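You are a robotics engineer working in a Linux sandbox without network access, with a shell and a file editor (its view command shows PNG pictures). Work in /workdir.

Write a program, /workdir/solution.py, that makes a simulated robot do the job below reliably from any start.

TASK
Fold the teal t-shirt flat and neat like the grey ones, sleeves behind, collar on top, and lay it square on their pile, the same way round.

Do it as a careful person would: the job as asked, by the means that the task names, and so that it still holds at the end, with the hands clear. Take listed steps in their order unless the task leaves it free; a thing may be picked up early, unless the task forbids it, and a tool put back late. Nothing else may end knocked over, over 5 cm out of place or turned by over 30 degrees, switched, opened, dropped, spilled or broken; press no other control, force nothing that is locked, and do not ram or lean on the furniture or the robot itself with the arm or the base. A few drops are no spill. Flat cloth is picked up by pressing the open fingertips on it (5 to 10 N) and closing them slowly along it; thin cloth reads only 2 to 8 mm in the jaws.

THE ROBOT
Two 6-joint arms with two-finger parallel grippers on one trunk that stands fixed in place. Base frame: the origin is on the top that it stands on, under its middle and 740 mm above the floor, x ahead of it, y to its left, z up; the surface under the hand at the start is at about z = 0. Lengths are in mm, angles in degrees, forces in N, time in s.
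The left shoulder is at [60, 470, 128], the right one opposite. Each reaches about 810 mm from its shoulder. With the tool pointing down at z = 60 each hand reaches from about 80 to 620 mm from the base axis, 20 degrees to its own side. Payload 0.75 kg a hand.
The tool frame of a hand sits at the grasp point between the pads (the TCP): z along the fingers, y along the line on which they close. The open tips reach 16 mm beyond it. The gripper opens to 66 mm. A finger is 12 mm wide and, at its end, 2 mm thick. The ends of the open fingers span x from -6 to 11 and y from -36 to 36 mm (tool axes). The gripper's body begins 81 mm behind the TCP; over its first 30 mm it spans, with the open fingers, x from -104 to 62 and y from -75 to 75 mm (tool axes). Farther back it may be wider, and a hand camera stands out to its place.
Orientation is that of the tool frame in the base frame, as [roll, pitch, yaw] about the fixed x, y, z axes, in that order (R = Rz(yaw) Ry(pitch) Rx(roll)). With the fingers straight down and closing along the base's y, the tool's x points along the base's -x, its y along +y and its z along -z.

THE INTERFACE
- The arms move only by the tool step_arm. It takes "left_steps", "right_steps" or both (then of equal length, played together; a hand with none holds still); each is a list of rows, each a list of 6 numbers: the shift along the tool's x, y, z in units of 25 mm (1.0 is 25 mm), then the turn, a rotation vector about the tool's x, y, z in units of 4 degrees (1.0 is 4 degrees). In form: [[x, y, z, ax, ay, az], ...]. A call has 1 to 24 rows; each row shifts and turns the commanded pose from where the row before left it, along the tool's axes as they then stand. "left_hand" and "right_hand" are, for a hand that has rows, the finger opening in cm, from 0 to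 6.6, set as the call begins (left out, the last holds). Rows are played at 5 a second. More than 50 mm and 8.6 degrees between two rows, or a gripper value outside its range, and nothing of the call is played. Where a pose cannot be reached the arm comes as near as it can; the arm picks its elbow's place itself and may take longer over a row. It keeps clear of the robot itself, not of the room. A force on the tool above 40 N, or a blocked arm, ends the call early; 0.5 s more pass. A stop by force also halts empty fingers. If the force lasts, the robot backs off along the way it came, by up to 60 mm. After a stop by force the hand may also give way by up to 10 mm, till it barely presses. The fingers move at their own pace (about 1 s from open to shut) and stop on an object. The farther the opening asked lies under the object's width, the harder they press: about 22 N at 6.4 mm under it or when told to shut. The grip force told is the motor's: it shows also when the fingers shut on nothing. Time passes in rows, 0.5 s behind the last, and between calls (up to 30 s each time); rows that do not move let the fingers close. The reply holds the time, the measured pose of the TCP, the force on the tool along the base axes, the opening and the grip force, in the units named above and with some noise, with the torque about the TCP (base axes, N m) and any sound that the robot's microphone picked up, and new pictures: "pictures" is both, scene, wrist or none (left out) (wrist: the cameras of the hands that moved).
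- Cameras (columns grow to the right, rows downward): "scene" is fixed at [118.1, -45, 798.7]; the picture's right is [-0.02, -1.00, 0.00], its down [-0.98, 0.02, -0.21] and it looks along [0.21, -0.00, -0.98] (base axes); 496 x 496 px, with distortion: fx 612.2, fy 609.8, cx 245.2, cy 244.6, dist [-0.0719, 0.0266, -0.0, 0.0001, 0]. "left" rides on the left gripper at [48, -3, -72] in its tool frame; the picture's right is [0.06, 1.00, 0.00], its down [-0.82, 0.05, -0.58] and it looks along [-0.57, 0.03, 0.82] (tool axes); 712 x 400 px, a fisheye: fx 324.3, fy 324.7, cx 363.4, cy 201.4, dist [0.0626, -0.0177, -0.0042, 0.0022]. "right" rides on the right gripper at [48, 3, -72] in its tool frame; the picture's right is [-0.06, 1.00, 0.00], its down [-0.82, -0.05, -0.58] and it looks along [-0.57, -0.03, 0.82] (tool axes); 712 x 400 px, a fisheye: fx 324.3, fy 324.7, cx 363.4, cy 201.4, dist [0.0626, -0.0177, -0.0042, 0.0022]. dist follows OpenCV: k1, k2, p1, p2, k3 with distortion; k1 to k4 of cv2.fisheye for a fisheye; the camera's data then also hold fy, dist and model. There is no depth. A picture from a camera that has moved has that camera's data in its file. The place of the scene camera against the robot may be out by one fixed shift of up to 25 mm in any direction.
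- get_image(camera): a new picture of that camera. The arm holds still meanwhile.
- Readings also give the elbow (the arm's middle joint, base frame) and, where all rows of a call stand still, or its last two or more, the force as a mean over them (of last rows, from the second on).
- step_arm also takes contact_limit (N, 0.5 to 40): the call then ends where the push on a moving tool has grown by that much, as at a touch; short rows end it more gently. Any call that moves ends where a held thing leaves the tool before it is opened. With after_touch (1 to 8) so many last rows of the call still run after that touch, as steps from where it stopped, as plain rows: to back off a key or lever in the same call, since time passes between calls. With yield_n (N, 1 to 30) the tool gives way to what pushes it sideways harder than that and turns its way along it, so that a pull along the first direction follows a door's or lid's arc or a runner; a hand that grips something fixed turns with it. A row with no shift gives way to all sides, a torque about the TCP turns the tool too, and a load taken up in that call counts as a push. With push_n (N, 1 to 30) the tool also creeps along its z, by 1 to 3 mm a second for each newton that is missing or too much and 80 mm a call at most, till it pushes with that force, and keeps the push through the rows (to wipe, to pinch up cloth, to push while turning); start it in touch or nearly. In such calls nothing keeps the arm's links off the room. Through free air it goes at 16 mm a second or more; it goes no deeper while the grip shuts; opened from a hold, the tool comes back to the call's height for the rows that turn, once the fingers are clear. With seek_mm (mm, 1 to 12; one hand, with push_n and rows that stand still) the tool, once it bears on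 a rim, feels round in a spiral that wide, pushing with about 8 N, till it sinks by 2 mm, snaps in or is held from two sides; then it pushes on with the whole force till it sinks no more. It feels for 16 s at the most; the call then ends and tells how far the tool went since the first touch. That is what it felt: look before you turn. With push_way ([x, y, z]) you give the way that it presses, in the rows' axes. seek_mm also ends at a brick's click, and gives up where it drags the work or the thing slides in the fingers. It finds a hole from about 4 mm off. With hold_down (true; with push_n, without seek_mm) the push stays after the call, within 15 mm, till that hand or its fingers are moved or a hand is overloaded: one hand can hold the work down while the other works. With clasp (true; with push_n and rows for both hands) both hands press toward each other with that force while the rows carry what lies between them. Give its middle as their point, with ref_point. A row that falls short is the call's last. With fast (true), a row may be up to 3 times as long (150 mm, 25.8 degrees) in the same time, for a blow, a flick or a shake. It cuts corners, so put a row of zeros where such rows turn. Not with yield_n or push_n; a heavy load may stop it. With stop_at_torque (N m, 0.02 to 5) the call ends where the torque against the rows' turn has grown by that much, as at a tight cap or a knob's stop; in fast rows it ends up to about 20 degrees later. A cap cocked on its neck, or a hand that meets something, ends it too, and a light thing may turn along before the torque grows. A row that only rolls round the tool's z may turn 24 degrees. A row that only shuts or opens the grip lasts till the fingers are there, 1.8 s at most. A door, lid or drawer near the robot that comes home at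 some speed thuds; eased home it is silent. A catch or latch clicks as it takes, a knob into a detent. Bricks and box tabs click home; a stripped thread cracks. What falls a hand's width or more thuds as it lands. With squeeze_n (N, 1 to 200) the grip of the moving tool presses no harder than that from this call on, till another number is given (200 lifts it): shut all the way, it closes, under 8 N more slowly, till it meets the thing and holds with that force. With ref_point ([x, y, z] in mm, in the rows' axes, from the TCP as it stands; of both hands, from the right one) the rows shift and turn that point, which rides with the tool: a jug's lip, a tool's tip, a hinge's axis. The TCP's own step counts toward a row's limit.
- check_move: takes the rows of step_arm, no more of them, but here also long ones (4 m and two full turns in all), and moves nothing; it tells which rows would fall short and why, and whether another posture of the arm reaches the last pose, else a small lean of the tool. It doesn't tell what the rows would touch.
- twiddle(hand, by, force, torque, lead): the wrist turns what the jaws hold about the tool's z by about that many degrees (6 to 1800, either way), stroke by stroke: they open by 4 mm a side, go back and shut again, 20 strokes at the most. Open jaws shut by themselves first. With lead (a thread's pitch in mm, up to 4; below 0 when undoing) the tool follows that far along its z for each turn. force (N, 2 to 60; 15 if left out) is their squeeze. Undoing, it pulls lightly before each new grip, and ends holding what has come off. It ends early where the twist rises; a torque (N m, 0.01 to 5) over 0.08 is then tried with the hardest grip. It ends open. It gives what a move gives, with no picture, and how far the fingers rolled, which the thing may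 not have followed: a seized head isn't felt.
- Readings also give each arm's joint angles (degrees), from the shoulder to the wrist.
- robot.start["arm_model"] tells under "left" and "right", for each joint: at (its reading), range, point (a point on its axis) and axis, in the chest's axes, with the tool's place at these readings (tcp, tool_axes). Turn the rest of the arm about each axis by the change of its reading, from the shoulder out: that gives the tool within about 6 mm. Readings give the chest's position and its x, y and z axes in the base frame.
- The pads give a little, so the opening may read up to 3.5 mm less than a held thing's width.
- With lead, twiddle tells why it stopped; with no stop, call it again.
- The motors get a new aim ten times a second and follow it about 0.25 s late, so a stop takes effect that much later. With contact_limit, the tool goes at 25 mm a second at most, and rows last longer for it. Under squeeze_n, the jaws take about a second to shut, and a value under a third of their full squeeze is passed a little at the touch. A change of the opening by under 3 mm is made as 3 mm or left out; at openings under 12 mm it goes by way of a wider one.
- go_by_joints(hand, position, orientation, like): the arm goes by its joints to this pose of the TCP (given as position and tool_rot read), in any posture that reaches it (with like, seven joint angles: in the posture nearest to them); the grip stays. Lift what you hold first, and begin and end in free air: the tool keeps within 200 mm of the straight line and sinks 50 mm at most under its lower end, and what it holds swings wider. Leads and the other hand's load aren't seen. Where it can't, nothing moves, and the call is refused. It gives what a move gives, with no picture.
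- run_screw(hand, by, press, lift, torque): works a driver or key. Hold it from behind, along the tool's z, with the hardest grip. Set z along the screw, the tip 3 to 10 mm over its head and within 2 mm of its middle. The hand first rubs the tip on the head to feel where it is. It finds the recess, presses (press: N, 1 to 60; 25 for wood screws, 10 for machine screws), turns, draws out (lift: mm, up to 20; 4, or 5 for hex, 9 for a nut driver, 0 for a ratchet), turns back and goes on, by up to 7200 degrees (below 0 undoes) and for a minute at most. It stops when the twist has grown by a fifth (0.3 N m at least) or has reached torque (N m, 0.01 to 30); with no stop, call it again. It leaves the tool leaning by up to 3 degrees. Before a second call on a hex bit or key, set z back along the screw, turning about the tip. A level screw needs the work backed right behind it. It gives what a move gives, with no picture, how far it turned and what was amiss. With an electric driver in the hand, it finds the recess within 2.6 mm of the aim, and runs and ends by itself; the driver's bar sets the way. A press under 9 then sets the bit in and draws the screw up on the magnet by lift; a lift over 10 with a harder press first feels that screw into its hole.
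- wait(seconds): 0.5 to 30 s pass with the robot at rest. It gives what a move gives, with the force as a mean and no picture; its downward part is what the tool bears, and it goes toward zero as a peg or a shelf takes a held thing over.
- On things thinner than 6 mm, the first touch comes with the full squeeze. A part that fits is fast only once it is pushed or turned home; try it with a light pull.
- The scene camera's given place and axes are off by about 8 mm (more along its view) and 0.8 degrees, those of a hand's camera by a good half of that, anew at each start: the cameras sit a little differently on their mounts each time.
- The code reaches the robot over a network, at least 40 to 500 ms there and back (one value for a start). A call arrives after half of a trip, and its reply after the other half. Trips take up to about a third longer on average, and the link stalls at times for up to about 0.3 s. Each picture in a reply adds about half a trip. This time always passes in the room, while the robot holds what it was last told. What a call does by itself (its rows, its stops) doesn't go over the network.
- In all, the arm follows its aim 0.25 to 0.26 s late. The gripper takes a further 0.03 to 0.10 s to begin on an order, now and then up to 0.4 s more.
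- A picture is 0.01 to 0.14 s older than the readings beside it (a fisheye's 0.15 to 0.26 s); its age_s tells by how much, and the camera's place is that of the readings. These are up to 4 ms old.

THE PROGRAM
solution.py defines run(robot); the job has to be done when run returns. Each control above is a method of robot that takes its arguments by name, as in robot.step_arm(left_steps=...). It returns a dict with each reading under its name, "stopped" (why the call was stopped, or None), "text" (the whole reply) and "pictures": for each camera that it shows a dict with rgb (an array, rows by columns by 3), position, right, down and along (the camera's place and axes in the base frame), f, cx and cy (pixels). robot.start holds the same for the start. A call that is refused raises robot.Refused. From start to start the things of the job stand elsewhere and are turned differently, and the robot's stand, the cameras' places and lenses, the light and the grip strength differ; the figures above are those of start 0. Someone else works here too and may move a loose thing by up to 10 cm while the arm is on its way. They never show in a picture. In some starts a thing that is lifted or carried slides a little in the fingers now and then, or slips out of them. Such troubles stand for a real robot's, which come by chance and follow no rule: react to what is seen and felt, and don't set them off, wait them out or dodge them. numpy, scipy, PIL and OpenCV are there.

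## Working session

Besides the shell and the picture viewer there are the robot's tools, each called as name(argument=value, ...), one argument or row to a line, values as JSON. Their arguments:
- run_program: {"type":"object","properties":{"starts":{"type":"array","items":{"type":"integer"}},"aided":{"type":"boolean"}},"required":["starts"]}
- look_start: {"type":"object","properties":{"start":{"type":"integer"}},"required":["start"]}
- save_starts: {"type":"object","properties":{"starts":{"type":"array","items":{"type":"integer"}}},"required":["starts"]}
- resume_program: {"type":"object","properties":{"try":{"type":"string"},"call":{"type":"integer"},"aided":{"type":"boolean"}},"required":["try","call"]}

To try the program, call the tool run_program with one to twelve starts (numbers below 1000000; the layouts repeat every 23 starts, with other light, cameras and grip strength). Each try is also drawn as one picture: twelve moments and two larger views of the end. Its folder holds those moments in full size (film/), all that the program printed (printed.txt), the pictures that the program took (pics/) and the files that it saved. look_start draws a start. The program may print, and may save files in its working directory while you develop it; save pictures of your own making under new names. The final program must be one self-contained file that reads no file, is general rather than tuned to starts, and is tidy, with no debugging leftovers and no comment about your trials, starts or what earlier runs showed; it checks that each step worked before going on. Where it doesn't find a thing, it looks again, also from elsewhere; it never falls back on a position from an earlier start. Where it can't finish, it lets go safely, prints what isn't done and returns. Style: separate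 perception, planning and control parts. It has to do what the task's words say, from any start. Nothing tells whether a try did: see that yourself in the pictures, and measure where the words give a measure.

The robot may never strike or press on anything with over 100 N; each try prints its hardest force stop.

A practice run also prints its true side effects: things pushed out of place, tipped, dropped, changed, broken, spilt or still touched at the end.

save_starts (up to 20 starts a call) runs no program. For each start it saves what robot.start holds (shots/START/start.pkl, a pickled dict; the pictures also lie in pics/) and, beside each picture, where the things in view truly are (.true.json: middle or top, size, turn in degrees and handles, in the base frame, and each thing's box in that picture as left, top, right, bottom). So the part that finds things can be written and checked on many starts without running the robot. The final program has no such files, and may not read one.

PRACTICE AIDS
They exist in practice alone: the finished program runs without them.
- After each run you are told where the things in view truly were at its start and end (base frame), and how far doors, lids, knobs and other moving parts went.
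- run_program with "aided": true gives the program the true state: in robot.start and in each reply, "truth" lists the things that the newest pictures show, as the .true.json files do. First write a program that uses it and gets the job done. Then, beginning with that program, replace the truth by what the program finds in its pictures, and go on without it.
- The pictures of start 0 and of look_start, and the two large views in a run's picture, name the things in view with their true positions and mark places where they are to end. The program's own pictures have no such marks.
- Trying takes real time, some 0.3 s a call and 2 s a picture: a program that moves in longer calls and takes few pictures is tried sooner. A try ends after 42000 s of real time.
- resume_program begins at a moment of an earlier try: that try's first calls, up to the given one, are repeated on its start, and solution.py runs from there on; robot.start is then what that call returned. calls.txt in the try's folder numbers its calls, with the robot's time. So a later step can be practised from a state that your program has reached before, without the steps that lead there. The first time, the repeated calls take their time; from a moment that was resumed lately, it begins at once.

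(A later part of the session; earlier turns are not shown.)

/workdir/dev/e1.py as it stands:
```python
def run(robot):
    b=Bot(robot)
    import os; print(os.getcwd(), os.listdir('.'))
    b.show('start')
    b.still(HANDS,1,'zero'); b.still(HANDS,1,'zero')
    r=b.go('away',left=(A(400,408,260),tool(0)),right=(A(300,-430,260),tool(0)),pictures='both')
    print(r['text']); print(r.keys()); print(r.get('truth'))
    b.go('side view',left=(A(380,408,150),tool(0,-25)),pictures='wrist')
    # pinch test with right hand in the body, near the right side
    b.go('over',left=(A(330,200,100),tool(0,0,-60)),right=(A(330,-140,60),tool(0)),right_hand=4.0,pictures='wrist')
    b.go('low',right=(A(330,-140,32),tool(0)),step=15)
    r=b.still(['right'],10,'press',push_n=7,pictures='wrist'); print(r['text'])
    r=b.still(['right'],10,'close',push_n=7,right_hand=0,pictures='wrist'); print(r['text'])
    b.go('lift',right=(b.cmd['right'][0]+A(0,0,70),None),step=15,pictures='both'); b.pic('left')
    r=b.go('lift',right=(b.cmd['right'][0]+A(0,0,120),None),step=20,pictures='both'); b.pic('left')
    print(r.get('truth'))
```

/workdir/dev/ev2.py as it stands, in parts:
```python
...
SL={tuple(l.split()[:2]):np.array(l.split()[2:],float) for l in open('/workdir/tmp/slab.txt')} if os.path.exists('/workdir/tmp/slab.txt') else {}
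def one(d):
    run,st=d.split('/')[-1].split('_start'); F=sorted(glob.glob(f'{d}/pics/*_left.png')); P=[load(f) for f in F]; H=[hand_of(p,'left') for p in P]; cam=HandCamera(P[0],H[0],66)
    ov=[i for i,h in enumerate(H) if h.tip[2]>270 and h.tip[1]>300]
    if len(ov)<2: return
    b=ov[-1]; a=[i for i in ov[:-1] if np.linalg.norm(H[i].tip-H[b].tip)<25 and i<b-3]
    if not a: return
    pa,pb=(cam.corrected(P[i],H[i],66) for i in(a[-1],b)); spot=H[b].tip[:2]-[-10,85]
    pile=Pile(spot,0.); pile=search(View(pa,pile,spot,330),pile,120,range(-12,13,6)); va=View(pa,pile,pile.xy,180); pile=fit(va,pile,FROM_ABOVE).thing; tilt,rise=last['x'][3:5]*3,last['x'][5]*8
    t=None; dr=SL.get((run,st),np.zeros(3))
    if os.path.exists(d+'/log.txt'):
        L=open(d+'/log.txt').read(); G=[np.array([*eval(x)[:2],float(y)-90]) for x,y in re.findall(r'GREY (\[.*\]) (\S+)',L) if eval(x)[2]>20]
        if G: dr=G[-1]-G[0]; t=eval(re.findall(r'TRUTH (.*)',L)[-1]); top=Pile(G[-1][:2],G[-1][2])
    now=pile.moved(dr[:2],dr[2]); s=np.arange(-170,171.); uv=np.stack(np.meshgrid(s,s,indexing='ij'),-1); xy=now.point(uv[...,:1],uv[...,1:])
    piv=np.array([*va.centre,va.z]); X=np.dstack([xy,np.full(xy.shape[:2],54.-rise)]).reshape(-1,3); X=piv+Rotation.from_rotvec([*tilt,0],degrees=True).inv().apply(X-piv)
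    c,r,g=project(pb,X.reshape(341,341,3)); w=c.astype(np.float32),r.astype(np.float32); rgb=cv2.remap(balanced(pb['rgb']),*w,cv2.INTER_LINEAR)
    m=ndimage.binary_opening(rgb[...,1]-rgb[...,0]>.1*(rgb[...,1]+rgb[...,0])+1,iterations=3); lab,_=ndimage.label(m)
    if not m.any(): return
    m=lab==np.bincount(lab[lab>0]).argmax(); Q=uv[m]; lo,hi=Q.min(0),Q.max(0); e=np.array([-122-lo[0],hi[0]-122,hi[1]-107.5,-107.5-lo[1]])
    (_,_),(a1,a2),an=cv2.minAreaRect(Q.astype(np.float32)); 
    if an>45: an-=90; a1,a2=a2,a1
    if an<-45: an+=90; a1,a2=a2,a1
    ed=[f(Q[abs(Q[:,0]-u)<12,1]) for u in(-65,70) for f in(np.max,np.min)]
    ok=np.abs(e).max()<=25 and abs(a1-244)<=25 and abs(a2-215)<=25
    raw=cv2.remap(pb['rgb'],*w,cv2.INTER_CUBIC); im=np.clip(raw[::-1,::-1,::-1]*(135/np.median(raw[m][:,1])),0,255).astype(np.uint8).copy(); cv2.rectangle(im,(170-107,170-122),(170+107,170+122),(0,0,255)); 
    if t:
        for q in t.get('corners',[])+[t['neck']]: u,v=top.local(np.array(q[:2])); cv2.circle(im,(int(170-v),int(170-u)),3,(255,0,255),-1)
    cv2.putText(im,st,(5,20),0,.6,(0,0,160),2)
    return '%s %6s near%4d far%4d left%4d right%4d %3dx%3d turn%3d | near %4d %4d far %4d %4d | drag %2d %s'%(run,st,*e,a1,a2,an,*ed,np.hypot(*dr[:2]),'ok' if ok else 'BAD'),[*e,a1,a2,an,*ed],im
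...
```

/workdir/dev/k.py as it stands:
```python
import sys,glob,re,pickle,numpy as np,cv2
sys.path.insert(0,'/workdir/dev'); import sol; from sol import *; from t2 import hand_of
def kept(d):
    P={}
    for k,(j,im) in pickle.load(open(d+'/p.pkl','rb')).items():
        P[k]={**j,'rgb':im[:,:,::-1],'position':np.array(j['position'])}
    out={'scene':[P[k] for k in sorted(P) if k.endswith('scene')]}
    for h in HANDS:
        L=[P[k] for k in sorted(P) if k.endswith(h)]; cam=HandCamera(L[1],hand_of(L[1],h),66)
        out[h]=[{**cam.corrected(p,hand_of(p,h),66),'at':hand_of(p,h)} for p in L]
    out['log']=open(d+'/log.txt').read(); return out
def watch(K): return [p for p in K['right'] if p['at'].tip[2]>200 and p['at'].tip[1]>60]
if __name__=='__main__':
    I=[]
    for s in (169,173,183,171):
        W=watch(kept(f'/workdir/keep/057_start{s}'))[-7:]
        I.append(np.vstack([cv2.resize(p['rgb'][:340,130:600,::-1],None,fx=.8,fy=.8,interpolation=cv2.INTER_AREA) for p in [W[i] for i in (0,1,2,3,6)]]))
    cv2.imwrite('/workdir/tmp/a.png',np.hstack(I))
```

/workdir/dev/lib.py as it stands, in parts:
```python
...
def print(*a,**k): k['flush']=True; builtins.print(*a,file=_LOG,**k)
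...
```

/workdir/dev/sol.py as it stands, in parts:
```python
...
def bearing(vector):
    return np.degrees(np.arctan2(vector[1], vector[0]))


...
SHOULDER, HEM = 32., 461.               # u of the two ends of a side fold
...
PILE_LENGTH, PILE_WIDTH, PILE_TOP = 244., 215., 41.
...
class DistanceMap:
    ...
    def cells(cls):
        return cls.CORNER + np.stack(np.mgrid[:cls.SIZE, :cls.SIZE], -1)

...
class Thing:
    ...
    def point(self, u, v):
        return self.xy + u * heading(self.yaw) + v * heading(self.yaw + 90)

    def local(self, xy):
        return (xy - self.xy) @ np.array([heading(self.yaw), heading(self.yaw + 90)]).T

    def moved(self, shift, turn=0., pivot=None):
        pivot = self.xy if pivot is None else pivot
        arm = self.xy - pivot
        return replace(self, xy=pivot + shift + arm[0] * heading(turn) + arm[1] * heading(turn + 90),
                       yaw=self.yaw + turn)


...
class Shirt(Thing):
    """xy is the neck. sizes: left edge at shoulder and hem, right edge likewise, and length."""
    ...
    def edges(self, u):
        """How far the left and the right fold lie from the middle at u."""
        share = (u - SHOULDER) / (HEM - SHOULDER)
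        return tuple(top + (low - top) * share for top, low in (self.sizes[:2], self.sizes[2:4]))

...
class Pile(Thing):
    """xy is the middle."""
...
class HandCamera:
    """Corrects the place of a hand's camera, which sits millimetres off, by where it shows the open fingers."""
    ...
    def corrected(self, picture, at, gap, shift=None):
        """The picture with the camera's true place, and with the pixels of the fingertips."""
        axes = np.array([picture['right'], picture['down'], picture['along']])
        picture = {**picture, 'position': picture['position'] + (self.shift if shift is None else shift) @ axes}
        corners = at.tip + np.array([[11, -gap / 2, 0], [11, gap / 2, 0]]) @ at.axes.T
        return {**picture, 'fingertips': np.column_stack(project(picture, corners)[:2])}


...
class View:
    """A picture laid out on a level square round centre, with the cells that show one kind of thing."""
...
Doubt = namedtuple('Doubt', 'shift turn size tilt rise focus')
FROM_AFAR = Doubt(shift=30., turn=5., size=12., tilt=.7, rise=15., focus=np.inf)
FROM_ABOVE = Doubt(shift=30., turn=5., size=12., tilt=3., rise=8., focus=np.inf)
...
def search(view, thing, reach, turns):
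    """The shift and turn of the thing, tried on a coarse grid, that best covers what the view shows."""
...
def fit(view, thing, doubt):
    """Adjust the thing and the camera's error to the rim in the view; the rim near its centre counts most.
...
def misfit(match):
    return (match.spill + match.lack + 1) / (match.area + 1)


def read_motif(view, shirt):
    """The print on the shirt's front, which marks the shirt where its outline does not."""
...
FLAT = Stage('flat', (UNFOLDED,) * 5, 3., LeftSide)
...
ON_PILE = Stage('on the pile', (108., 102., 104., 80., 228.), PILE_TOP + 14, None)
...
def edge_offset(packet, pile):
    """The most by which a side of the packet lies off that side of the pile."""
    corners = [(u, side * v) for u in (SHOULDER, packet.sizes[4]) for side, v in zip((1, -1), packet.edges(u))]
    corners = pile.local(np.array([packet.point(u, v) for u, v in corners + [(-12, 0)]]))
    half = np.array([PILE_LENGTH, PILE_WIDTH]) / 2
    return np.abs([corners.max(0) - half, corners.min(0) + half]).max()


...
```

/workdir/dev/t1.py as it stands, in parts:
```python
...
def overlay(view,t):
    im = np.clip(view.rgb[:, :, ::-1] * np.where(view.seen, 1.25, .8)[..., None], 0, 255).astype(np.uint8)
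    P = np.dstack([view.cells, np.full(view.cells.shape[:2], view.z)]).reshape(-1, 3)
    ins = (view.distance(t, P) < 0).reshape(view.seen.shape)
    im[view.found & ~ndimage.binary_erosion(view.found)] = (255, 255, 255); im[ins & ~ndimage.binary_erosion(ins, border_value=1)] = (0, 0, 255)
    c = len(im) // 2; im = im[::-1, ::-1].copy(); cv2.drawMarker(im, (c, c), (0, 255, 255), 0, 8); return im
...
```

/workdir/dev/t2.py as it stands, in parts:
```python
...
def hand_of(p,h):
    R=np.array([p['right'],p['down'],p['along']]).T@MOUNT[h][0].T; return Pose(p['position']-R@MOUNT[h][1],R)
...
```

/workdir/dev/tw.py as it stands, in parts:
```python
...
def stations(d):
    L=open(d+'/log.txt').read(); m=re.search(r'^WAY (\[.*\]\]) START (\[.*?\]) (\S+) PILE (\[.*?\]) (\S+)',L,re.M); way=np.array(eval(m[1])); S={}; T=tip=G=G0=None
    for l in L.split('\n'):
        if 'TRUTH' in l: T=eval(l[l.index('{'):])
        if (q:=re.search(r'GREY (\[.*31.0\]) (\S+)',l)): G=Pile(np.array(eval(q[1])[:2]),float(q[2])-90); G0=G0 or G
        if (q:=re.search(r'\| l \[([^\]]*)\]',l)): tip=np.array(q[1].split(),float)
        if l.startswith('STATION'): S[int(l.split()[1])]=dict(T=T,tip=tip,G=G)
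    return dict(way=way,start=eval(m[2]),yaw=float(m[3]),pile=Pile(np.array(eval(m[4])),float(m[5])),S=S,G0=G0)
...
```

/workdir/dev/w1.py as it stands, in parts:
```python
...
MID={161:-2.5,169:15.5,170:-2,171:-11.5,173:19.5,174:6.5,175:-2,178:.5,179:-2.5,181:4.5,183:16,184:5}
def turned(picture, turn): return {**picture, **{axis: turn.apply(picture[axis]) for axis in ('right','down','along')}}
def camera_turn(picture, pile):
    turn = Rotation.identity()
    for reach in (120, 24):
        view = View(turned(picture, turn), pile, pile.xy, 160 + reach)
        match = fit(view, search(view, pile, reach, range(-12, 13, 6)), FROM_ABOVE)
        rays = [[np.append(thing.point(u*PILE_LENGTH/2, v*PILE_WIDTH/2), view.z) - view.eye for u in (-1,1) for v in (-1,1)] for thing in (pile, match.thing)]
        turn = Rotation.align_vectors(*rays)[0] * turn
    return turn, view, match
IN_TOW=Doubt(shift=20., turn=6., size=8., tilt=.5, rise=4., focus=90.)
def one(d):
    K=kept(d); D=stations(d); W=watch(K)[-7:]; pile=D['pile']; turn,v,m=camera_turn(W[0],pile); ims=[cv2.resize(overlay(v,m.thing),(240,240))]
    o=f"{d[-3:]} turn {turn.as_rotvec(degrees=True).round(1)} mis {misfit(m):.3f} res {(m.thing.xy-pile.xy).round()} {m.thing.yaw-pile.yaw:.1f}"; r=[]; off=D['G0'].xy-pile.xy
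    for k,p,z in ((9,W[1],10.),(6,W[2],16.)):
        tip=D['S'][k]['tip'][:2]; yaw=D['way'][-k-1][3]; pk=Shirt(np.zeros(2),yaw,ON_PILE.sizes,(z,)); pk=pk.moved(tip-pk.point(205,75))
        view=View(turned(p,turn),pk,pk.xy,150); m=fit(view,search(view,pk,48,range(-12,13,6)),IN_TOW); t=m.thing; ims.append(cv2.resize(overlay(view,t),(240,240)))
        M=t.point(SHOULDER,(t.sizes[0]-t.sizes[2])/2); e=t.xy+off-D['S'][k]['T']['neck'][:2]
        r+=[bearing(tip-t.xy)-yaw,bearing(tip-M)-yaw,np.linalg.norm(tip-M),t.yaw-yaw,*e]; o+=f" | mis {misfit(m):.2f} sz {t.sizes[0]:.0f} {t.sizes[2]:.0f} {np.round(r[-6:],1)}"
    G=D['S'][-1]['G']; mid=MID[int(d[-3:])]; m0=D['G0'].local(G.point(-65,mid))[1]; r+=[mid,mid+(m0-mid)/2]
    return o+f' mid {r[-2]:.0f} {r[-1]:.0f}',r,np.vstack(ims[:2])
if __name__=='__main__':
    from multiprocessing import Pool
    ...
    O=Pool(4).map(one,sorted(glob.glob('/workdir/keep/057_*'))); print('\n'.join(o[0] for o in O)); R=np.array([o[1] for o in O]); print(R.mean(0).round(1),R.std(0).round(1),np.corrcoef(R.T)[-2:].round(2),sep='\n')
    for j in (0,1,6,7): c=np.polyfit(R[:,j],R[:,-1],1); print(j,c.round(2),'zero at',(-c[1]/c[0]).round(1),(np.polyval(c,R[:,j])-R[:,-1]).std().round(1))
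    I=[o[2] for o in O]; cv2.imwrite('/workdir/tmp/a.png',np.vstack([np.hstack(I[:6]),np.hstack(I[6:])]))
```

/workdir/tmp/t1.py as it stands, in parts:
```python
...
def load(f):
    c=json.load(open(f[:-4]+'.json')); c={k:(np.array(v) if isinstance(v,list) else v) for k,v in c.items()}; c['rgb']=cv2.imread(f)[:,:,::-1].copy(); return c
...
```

View /workdir/tmp/a.png

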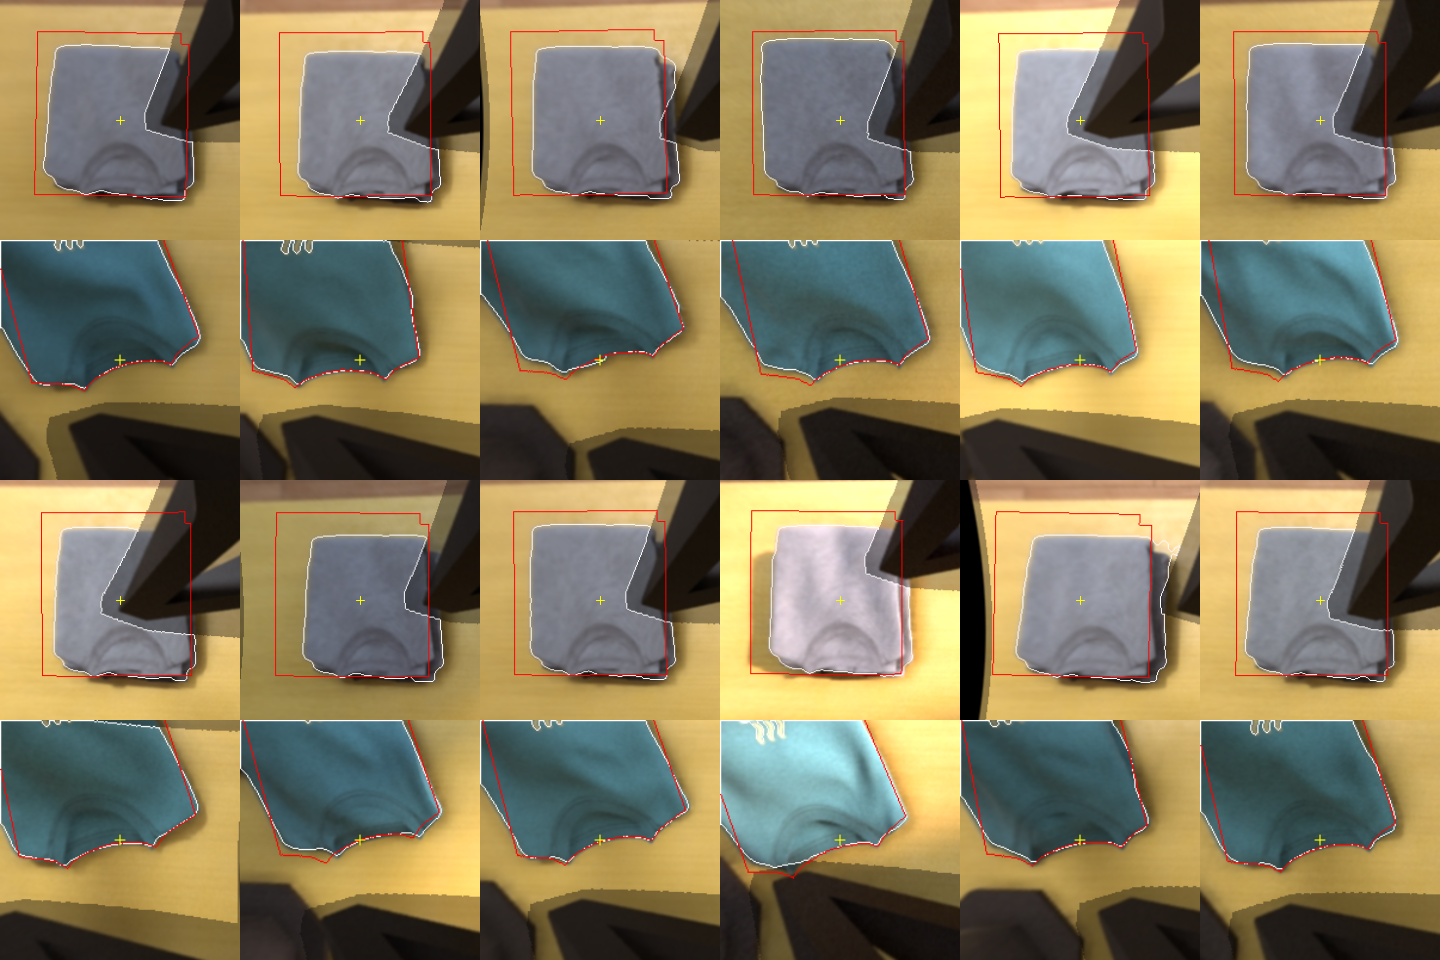

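```bash
cd /workdir/dev && python3 - <<'E'
s=open('w1.py').read()
s=s.replace("for reach in (120, 24):","for reach in (120, 24, 12):").replace("range(-12, 13, 6)), FROM_ABOVE)","range(-12, 13, 6)), SURE)")
s=s.replace("IN_TOW=Doubt(shift=20., turn=6., size=8., tilt=.5, rise=4., focus=90.)","SURE=Doubt(shift=30., turn=5., size=12., tilt=.1, rise=1., focus=np.inf)\nIN_TOW=SURE._replace(focus=90.,size=8.)")
s=s.replace("t.yaw-yaw,*e]","bearing(tip-t.point(SHOULDER,-t.sizes[2]))-yaw,*e]").replace("for j in (0,1,6,7)","for j in (0,1,3,6,7,9)")
open('w1.py','w').write(s)
E
python3 w1.py
```

```text
161 turn [-1.3 -0.5  4.7] mis 0.038 res [ 1. -1.] -0.4 | mis 0.02 sz 117 99 [ 21.4  22.3 189.5  46.    1.8   2.1] | mis 0.05 sz 115 100 [ 20.7  22.  191.3  45.2   1.5   2. ] mid -2 2
169 turn [ 2.3  2.7 -1.2] mis 0.047 res [ 1. -1.] -0.4 | mis 0.02 sz 105 99 [ 12.6  15.9 176.9  37.9   1.9   0.5] | mis 0.04 sz 111 97 [ 13.9  16.4 177.6  38.2  -7.5  -1.7] mid 16 15
170 turn [-0.6  1.1 -0.5] mis 0.027 res [4. 1.] 1.0 | mis 0.02 sz 112 100 [ 22.8  25.5 173.1  48.3   8.6   0.9] | mis 0.07 sz 112 101 [ 23.6  26.4 179.3  48.6   7.7  -3.5] mid -2 -2
171 turn [-2.4  0.8 -0.5] mis 0.019 res [1. 4.] -0.4 | mis 0.03 sz 114 101 [ 21.5  23.4 189.2  46.    6.4   7. ] | mis 0.06 sz 114 97 [ 22.4  24.2 190.2  45.7   5.6   3.3] mid -12 -5
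173 turn [-0.1  0.4  1.6] mis 0.043 res [ 0. -0.] -0.1 | mis 0.01 sz 113 90 [ 16.7  17.2 173.9  40.7   7.7  -5.5] | mis 0.02 sz 110 91 [ 16.4  17.2 175.   40.9   4.   -2.7] mid 20 19
174 turn [-1.6  0.8  1.8] mis 0.035 res [-0. -0.] -0.2 | mis 0.03 sz 115 93 [ 21.3  22.7 181.8  44.2   7.9  -1.5] | mis 0.07 sz 109 89 [ 19.6  21.1 183.3  42.4   0.6  -3.4] mid 6 8
175 turn [ 3.1  4.2 -0.9] mis 0.044 res [ 1. -1.] -0.6 | mis 0.00 sz 113 115 [ 16.7  20.5 179.2  45.2  -0.7   9.4] | mis 0.04 sz 115 109 [ 18.   21.1 184.2  44.2  -1.2   4.3] mid -2 -2
178 turn [ 0.5 -1.7  3.2] mis 0.052 res [ 0. -1.] -0.7 | mis 0.01 sz 115 91 [ 22.9  23.4 179.4  46.7   5.6   6.2] | mis 0.04 sz 114 101 [ 20.   22.2 181.1  45.    4.   14.8] mid 0 0
179 turn [-1.8  0.2  3.7] mis 0.035 res [0. 0.] -1.0 | mis 0.01 sz 113 106 [ 22.3  24.9 186.9  48.3   6.3  -4. ] | mis 0.05 sz 107 104 [ 21.2  24.3 190.1  46.5   2.4  -6.8] mid -2 1
181 turn [-2.   2.1  2.4] mis 0.058 res [-1.  1.] -0.6 | mis 0.02 sz 108 101 [ 15.8  17.8 184.   41.9   0.9   2.4] | mis 0.08 sz 105 94 [ 17.5  20.2 182.   41.1   1.2  -1.1] mid 4 4
183 turn [ 0. -3.  3.] mis 0.039 res [-0.  0.] 0.3 | mis 0.01 sz 110 94 [ 17.5  19.  175.9  42.5   4.6  -3.6] | mis 0.05 sz 111 96 [ 18.2  20.2 172.3  43.2   4.4  -4.3] mid 16 16
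184 turn [-1.4 -0.6  4.5] mis 0.041 res [-1.  1.] 0.5 | mis 0.02 sz 117 98 [ 20.7  21.4 188.3  45.2   1.4   3.5] | mis 0.07 sz 115 96 [ 20.5  21.6 192.4  43.9   0.7  -0.6] mid 5 8
[ 19.3  21.2 181.5  44.4   4.4   1.4  19.3  21.4 183.2  43.7   1.9   0.    3.9   5.5]
[3.2 3.  5.7 3.  3.  4.4 2.6 2.7 6.4 2.7 3.7 5.4 8.8 7.7]
[[-0.65 -0.77 -0.6  -0.8   0.01 -0.64 -0.77 -0.82 -0.73 -0.75 -0.34 -0.35  1.    0.98]
 [-0.61 -0.76 -0.46 -0.8   0.03 -0.68 -0.73 -0.82 -0.62 -0.75 -0.34 -0.4   0.98  1.  ]]
0 [-1.45 33.59] zero at 23.1 6.1
1 [-1.95 46.7 ] zero at 24.0 5.0
3 [-2.05 96.37] zero at 47.1 4.6
6 [-2.17 47.45] zero at 21.9 5.2
7 [-2.33 55.29] zero at 23.8 4.4
9 [-2.12 98.38] zero at 46.3 5.1
```

View /workdir/tmp/a.png

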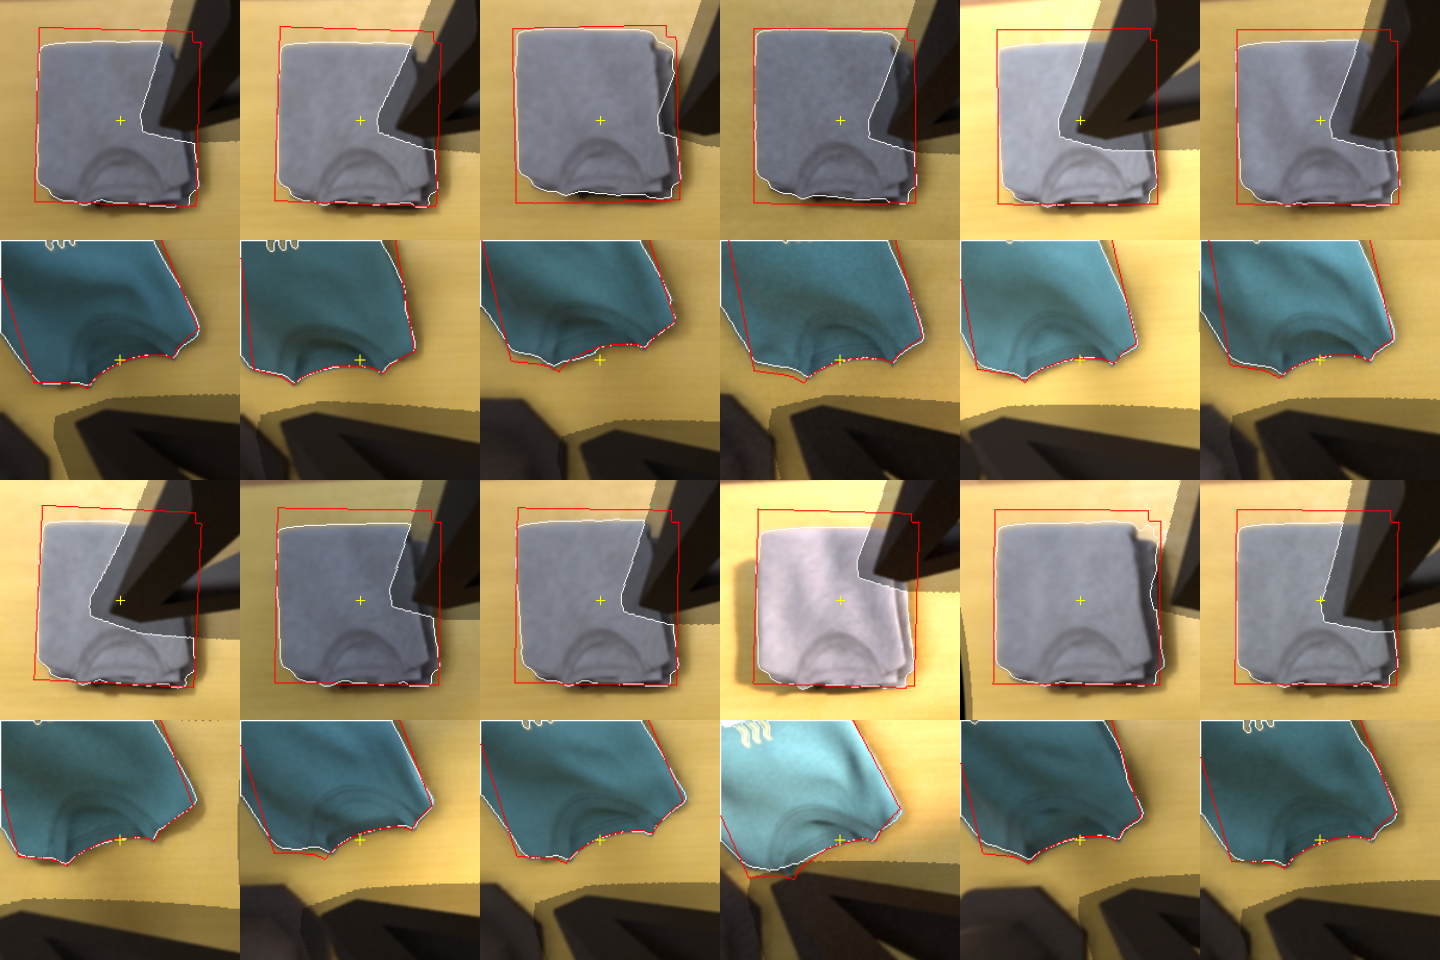

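```bash
cd /workdir/dev && sed -i 's/tilt=.1, rise=1., focus=np.inf)/tilt=.1, rise=1., focus=float(__import__("os").environ.get("F",60)))/; s/IN_TOW=SURE._replace(focus=90.,size=8.)/IN_TOW=SURE._replace(size=8.)/' w1.py && for f in 60 80; do F=$f python3 w1.py | tail -10; done
cat > w2.py <<'E'
from w1 import *; from t1 import load
import ev2
def one(d):
    F=sorted(glob.glob(f'{d}/pics/*_left.png')); P=[load(f) for f in F]; H=[hand_of(p,'left') for p in P]; cam=HandCamera(P[0],H[0],66)
    ov=[i for i,h in enumerate(H) if h.tip[2]>270 and h.tip[1]>300]; b=ov[-1]; a=[i for i in ov[:-1] if np.linalg.norm(H[i].tip-H[b].tip)<25 and i<b-3]
    pa,pb=(cam.corrected(P[i],H[i],66) for i in(a[-1],b)); run,st=d.split('/')[-1].split('_start'); lay=int(st)%23
    G=np.array({9:(430,458),16:(430,458),17:(430,458),12:(430,358),14:(430,358),22:(430,508),20:(380,408)}.get(lay,(430,408)),float); pile=Pile(G-[9,6],0.); dr=ev2.SL.get((run,st),np.zeros(3))[:2]
    if run=='057': D=stations(d); pile=D['pile']; dr=D['S'][-1]['G'].xy-D['G0'].xy
    turn,v,m=camera_turn(pa,pile); pile=pile.moved(dr); pk=Shirt(np.zeros(2),pile.yaw,ON_PILE.sizes,(ON_PILE.level,)); pk=pk.moved(pile.xy-pk.point(114,0)); view=View(turned(pb,turn),pk,pile.xy,240)
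    view.found=ndimage.binary_closing(view.found,np.ones((45,45)))&view.seen|view.found
    m=fit(view,search(view,pk,100,range(-30,31,6)),SURE._replace(focus=np.inf)); t=m.thing
    c=[(u, side * v) for u in (SHOULDER, t.sizes[4]) for side, v in zip((1, -1), t.edges(u))]; c=pile.local(np.array([t.point(u, v) for u, v in c + [(-12, 0)]])); e=np.array([-122-c.min(0)[0],c.max(0)[0]-122,c.max(0)[1]-107.5,-107.5-c.min(0)[1]]); E=np.array(ev2.one(d)[1][:4])
    return f"{d[-12:]} {turn.as_rotvec(degrees=True).round(1)} {e.round()} {E.round()} {edge_offset(t,pile):.0f} mis {misfit(m):.3f}",e-E
if __name__=='__main__':
    from multiprocessing import Pool
    O=Pool(4).map(one,[d for d in sorted(glob.glob('/workdir/runs/05[67]_*')) if glob.glob(d+'/pics/*')]); print('\n'.join(o[0] for o in O)); R=np.array([o[1] for o in O]); print(R.mean(0).round(1),R.std(0).round(1))
E
python3 w2.py
```

```text
[ 18.9  21.4 178.8  44.4   6.2   4.8  19.1  21.7 179.5  44.1   5.4   2.8   3.9   5.5]
[3.9 3.6 6.2 3.4 3.3 5.3 2.9 2.8 8.1 2.8 2.7 5.4 8.8 7.7]
[[-0.66 -0.73 -0.8  -0.74  0.15 -0.08 -0.76 -0.79 -0.86 -0.74  0.23 -0.01  1.    0.98]
 [-0.62 -0.71 -0.66 -0.74  0.18 -0.15 -0.73 -0.79 -0.77 -0.74  0.22 -0.06  0.98  1.  ]]
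0 [-1.22 28.62] zero at 23.4 6.0
1 [-1.52 37.94] zero at 25.0 5.4
3 [-1.68 80.07] zero at 47.7 5.1
6 [-1.94 42.49] zero at 22.0 5.2
7 [-2.13 51.7 ] zero at 24.2 4.7
9 [-2.03 95.2 ] zero at 46.8 5.1
[ 18.8  21.  179.1  44.4   5.4   4.8  19.1  21.3 180.6  43.9   3.9   2.1   3.9   5.5]
[3.4 3.2 5.8 3.1 3.3 4.7 2.9 2.8 7.1 2.9 2.9 5.3 8.8 7.7]
[[-0.68 -0.76 -0.81 -0.78  0.22 -0.31 -0.76 -0.81 -0.88 -0.69  0.01 -0.05  1.    0.98]
 [-0.65 -0.75 -0.68 -0.79  0.23 -0.33 -0.75 -0.82 -0.81 -0.72  0.02 -0.04  0.98  1.  ]]
0 [-1.45 32.81] zero at 22.6 5.8
1 [-1.81 43.62] zero at 24.0 5.0
3 [-1.93 90.96] zero at 47.2 4.7
6 [-1.97 43.07] zero at 21.9 5.0
7 [-2.25 53.39] zero at 23.7 4.4
9 [-1.92 89.75] zero at 46.8 5.3
056_start168 [-3.8  4.3 -5.6] [  5. -33.   5. -18.] [ 12.  -3.  10. -16.] 33 mis 0.064
056_start169 [-3.   4.  -0.3] [  1. -44.  25. -13.] [ 9.  8. 28. -0.] 44 mis 0.063
056_start170 [-2.   1.9  4.9] [ -4. -30.  -4.  19.] [ 5. 22. -2. 18.] 30 mis 0.073
056_start171 [-0.5  3.8  3.5] [ 12. -11.  -8.  22.] [ 3.  9. -4. 18.] 22 mis 0.093
056_start172 [0.2 3.2 2.3] [  8. -61.  -9.  -1.] [19.  3. -6.  4.] 61 mis 0.060
056_start173 [-0.7  2.8 -1.5] [ 10. -50.  15. -15.] [ 19.  -4.  16. -10.] 50 mis 0.067
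056_start174 [-1.1  2.7 -1.2] [  9. -41.  11. -11.] [15. -3. 16. -6.] 41 mis 0.041
056_start175 [-4.1  3.   0. ] [-2.  1. 11. -0.] [14.  7. 12.  4.] 11 mis 0.001
056_start176 [-3.6  2.6 -4.4] [ 12. -62.   2.  -2.] [20. -7.  6.  2.] 62 mis 0.051
056_start177 [-0.6  2.6  3.7] [  2. -38.  -2.   6.] [13. 12.  2.  6.] 38 mis 0.054
056_start179 [-2.5  1.7  3.7] [  1. -43.  -0.  14.] [10. 13.  6. 14.] 43 mis 0.061
056_start184 [-3.1  1.2 -1.5] [  1. -24. -13.  32.] [14. 13. -8. 34.] 32 mis 0.026
057_start161 [-2.6  1.8 -1.4] [ 15. -40.  -2.   2.] [14. -5.  0.  6.] 40 mis 0.030
057_start169 [-2.4  3.5 -1.6] [  1. -27.  16. -11.] [13.  5. 20. 10.] 27 mis 0.047
057_start170 [-2.4  0.7  1.3] [  2. -43.   6.   3.] [ 7. 10.  4.  8.] 43 mis 0.101
057_start171 [-0.9  2.7  4.3] [ 0. -6. -8. 15.] [ 9.  1. -2. 18.] 15 mis 0.002
057_start173 [-1.1  3.3  0.3] [  8. -31.  16. -23.] [ 17.  -5.  16. -18.] 31 mis 0.019
057_start174 [-1.4  2.9 -1.3] [ 12. -36.  11.  -3.] [24. -5. 10.  4.] 36 mis 0.041
057_start175 [-3.1  2.4 -1.7] [-10.   4.   9.  13.] [12.  2. 12. 16.] 13 mis 0.000
057_start178 [-0.8  1.4 -1.9] [  7. -22.  -1.  -4.] [16.  2. -0.  6.] 22 mis 0.015
057_start179 [-2.5  1.5  2.8] [  9. -43.   5.   9.] [15.  1.  6. 10.] 43 mis 0.041
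057_start181 [0.5 0.9 1.8] [  4. -26.   6.  -2.] [17.  4.  8.  8.] 26 mis 0.013
057_start183 [-2.4  0.6 -4.2] [ 25. -23.  16. -22.] [  8.   1.  14. -18.] 25 mis 0.101
057_start184 [-2.8  1.7 -2.2] [ 21. -40.   8.  -2.] [17. -6. 10.  2.] 40 mis 0.030
[ -7.2 -35.2  -2.4  -4.9] [ 7.9 16.7  2.2  4.8]
```

```bash
cd /workdir/dev && python3 - <<'E'
s=open('w1.py').read()
s=s.replace("def turned(","import os\nCUT=float(os.environ.get('C',12))\nPile.distance=lambda self,xy:(np.abs(self.local(xy)-[CUT/2,0]) - [(PILE_LENGTH-CUT) / 2, PILE_WIDTH / 2]).max(-1)\ndef turned(",1).replace('"F",60','"F",80')
open('w1.py','w').write(s)
s=open('w2.py').read()
s=s.replace("    view.found=ndimage.binary_closing(view.found,np.ones((45,45)))&view.seen|view.found\n","""    sh=Shirt(np.zeros(2),0.,FLAT.sizes); sv=View(load(sorted(glob.glob(f'{d}/pics/*_scene.png'))[1]),sh,(300,0),480); sh=sh.moved(sv.cells[sv.found].mean(0)-sh.point(230,0)); pk=replace(pk,motif=read_motif(sv,fit(sv,search(sv,sh,130,range(-30,31,6)),FROM_AFAR).thing))\n""")
s=s.replace('mis {misfit(m):.3f}",e-E','mis {misfit(m):.3f}",e-E,np.vstack([cv2.resize(x,(240,240)) for x in (overlay(v,pile.moved(-dr)),overlay(view,t)[45:-45,45:-45])])')
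s+="    I=[o[2] for o in O[-12:]]; cv2.imwrite('/workdir/tmp/a.png',np.vstack([np.hstack(I[:6]),np.hstack(I[6:])]))\n"
open('w2.py','w').write(s)
E
C=14 python3 w1.py | tail -10; C=14 python3 w2.py
```

```text
[ 21.   23.4 173.6  46.3  14.7   1.8  20.5  23.2 173.7  45.6  12.8   1.2   3.9   5.5]
[3.1 2.8 6.6 2.7 2.1 3.8 2.4 2.4 7.9 2.4 2.7 6.5 8.8 7.7]
[[-0.71 -0.79 -0.82 -0.82  0.69 -0.37 -0.73 -0.8  -0.86 -0.73  0.34 -0.25  1.    0.98]
 [-0.68 -0.8  -0.69 -0.84  0.67 -0.44 -0.7  -0.82 -0.77 -0.75  0.31 -0.29  0.98  1.  ]]
0 [-1.67 40.58] zero at 24.3 5.6
1 [-2.18 56.45] zero at 25.9 4.6
3 [ -2.38 115.71] zero at 48.6 4.2
6 [-2.18 50.32] zero at 23.0 5.5
7 [-2.65 66.89] zero at 25.3 4.4
9 [ -2.38 113.96] zero at 47.9 5.0
056_start168 [-3.8  2.5 -6.2] [ -4.   9.   4. -20.] [  0.   4.   8. -18.] 20 mis 0.002
056_start169 [-2.9  2.1 -0.7] [-11.  16.  26.  -9.] [-5. 15. 30. -4.] 26 mis 0.000
056_start170 [-2.  -0.1  3.5] [-17.  21.  -4.  15.] [-9. 27. -2. 18.] 21 mis 0.001
056_start171 [-0.5  3.7  3.4] [-3. 10. -7. 19.] [ 0.  9. -6. 20.] 19 mis 0.003
056_start172 [0.3 1.8 4. ] [ -4.   2. -11.  -0.] [ 3. 11. -8.  2.] 11 mis 0.001
056_start173 [-0.6  1.2  0. ] [ -2.  -2.  13. -18.] [  5.   4.  16. -12.] 18 mis 0.000
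056_start174 [-1.   1.1 -0.2] [  1.   1.  10. -11.] [ 1.  9. 14. -8.] 11 mis 0.002
056_start175 [-4.1  2.9 -0.2] [-5.  4. 11. -1.] [ 4.  7. 16.  2.] 11 mis 0.000
056_start176 [-3.4  0.3 -5. ] [-1.  4.  2. -5.] [7. 8. 8. 2.] 5 mis 0.000
056_start177 [-0.6  0.6  3.7] [-10.   7.  -1.   4.] [-3. 18.  2.  6.] 10 mis 0.001
056_start179 [-2.5 -0.2  3.2] [-10.  10.   1.  12.] [-5. 15. 10. 12.] 12 mis 0.000
056_start184 [-3.  -0.  -0.5] [ -9.  11. -10.  32.] [-3. 14. -8. 34.] 32 mis 0.000
057_start161 [-2.6  0.5 -1.1] [ 5. -4. -1.  2.] [ 1. -2.  2.  4.] 5 mis 0.001
057_start169 [-2.4  1.8 -1.2] [-10.  21.  17.  -6.] [-1. 13. 22.  8.] 21 mis 0.000
057_start170 [-2.5 -0.2  5.1] [-11.  10.   1.   7.] [-7. 16.  4. 10.] 11 mis 0.002
057_start171 [-0.9  2.3  2.5] [ 7.  1. -7. 13.] [ 7.  1. -2. 16.] 13 mis 0.002
057_start173 [-1.2  1.2 -0.2] [ -6.   0.  16. -24.] [  2.   7.  16. -20.] 24 mis 0.000
057_start174 [-1.4  1.1 -0.7] [-1.  3. 10. -5.] [10.  7. 10.  4.] 10 mis 0.000
057_start175 [-3.1  2.2 -2.4] [-9.  6. 10. 12.] [ 7.  2. 16. 16.] 12 mis 0.000
057_start178 [-0.8 -0.1 -0. ] [-5.  2. -3. -5.] [ 2.  7. -2.  2.] 5 mis 0.000
057_start179 [-2.5  0.   3.7] [-5.  4.  4.  9.] [-1.  5. 10.  8.] 9 mis 0.000
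057_start181 [ 0.5 -0.8  1.1] [-4.  4.  8. -3.] [ 4. 10. 10.  4.] 8 mis 0.003
057_start183 [-2.4 -0.4 -4.8] [ -6.  15.  13. -23.] [  3.   3.  14. -18.] 23 mis 0.002
057_start184 [-2.8  0.4 -1.3] [ 5. -6.  7. -2.] [ 4. -2. 14. -2.] 7 mis 0.000
[-5.9 -2.5 -3.6 -3.9] [4.2 5.2 2.1 3.2]
```

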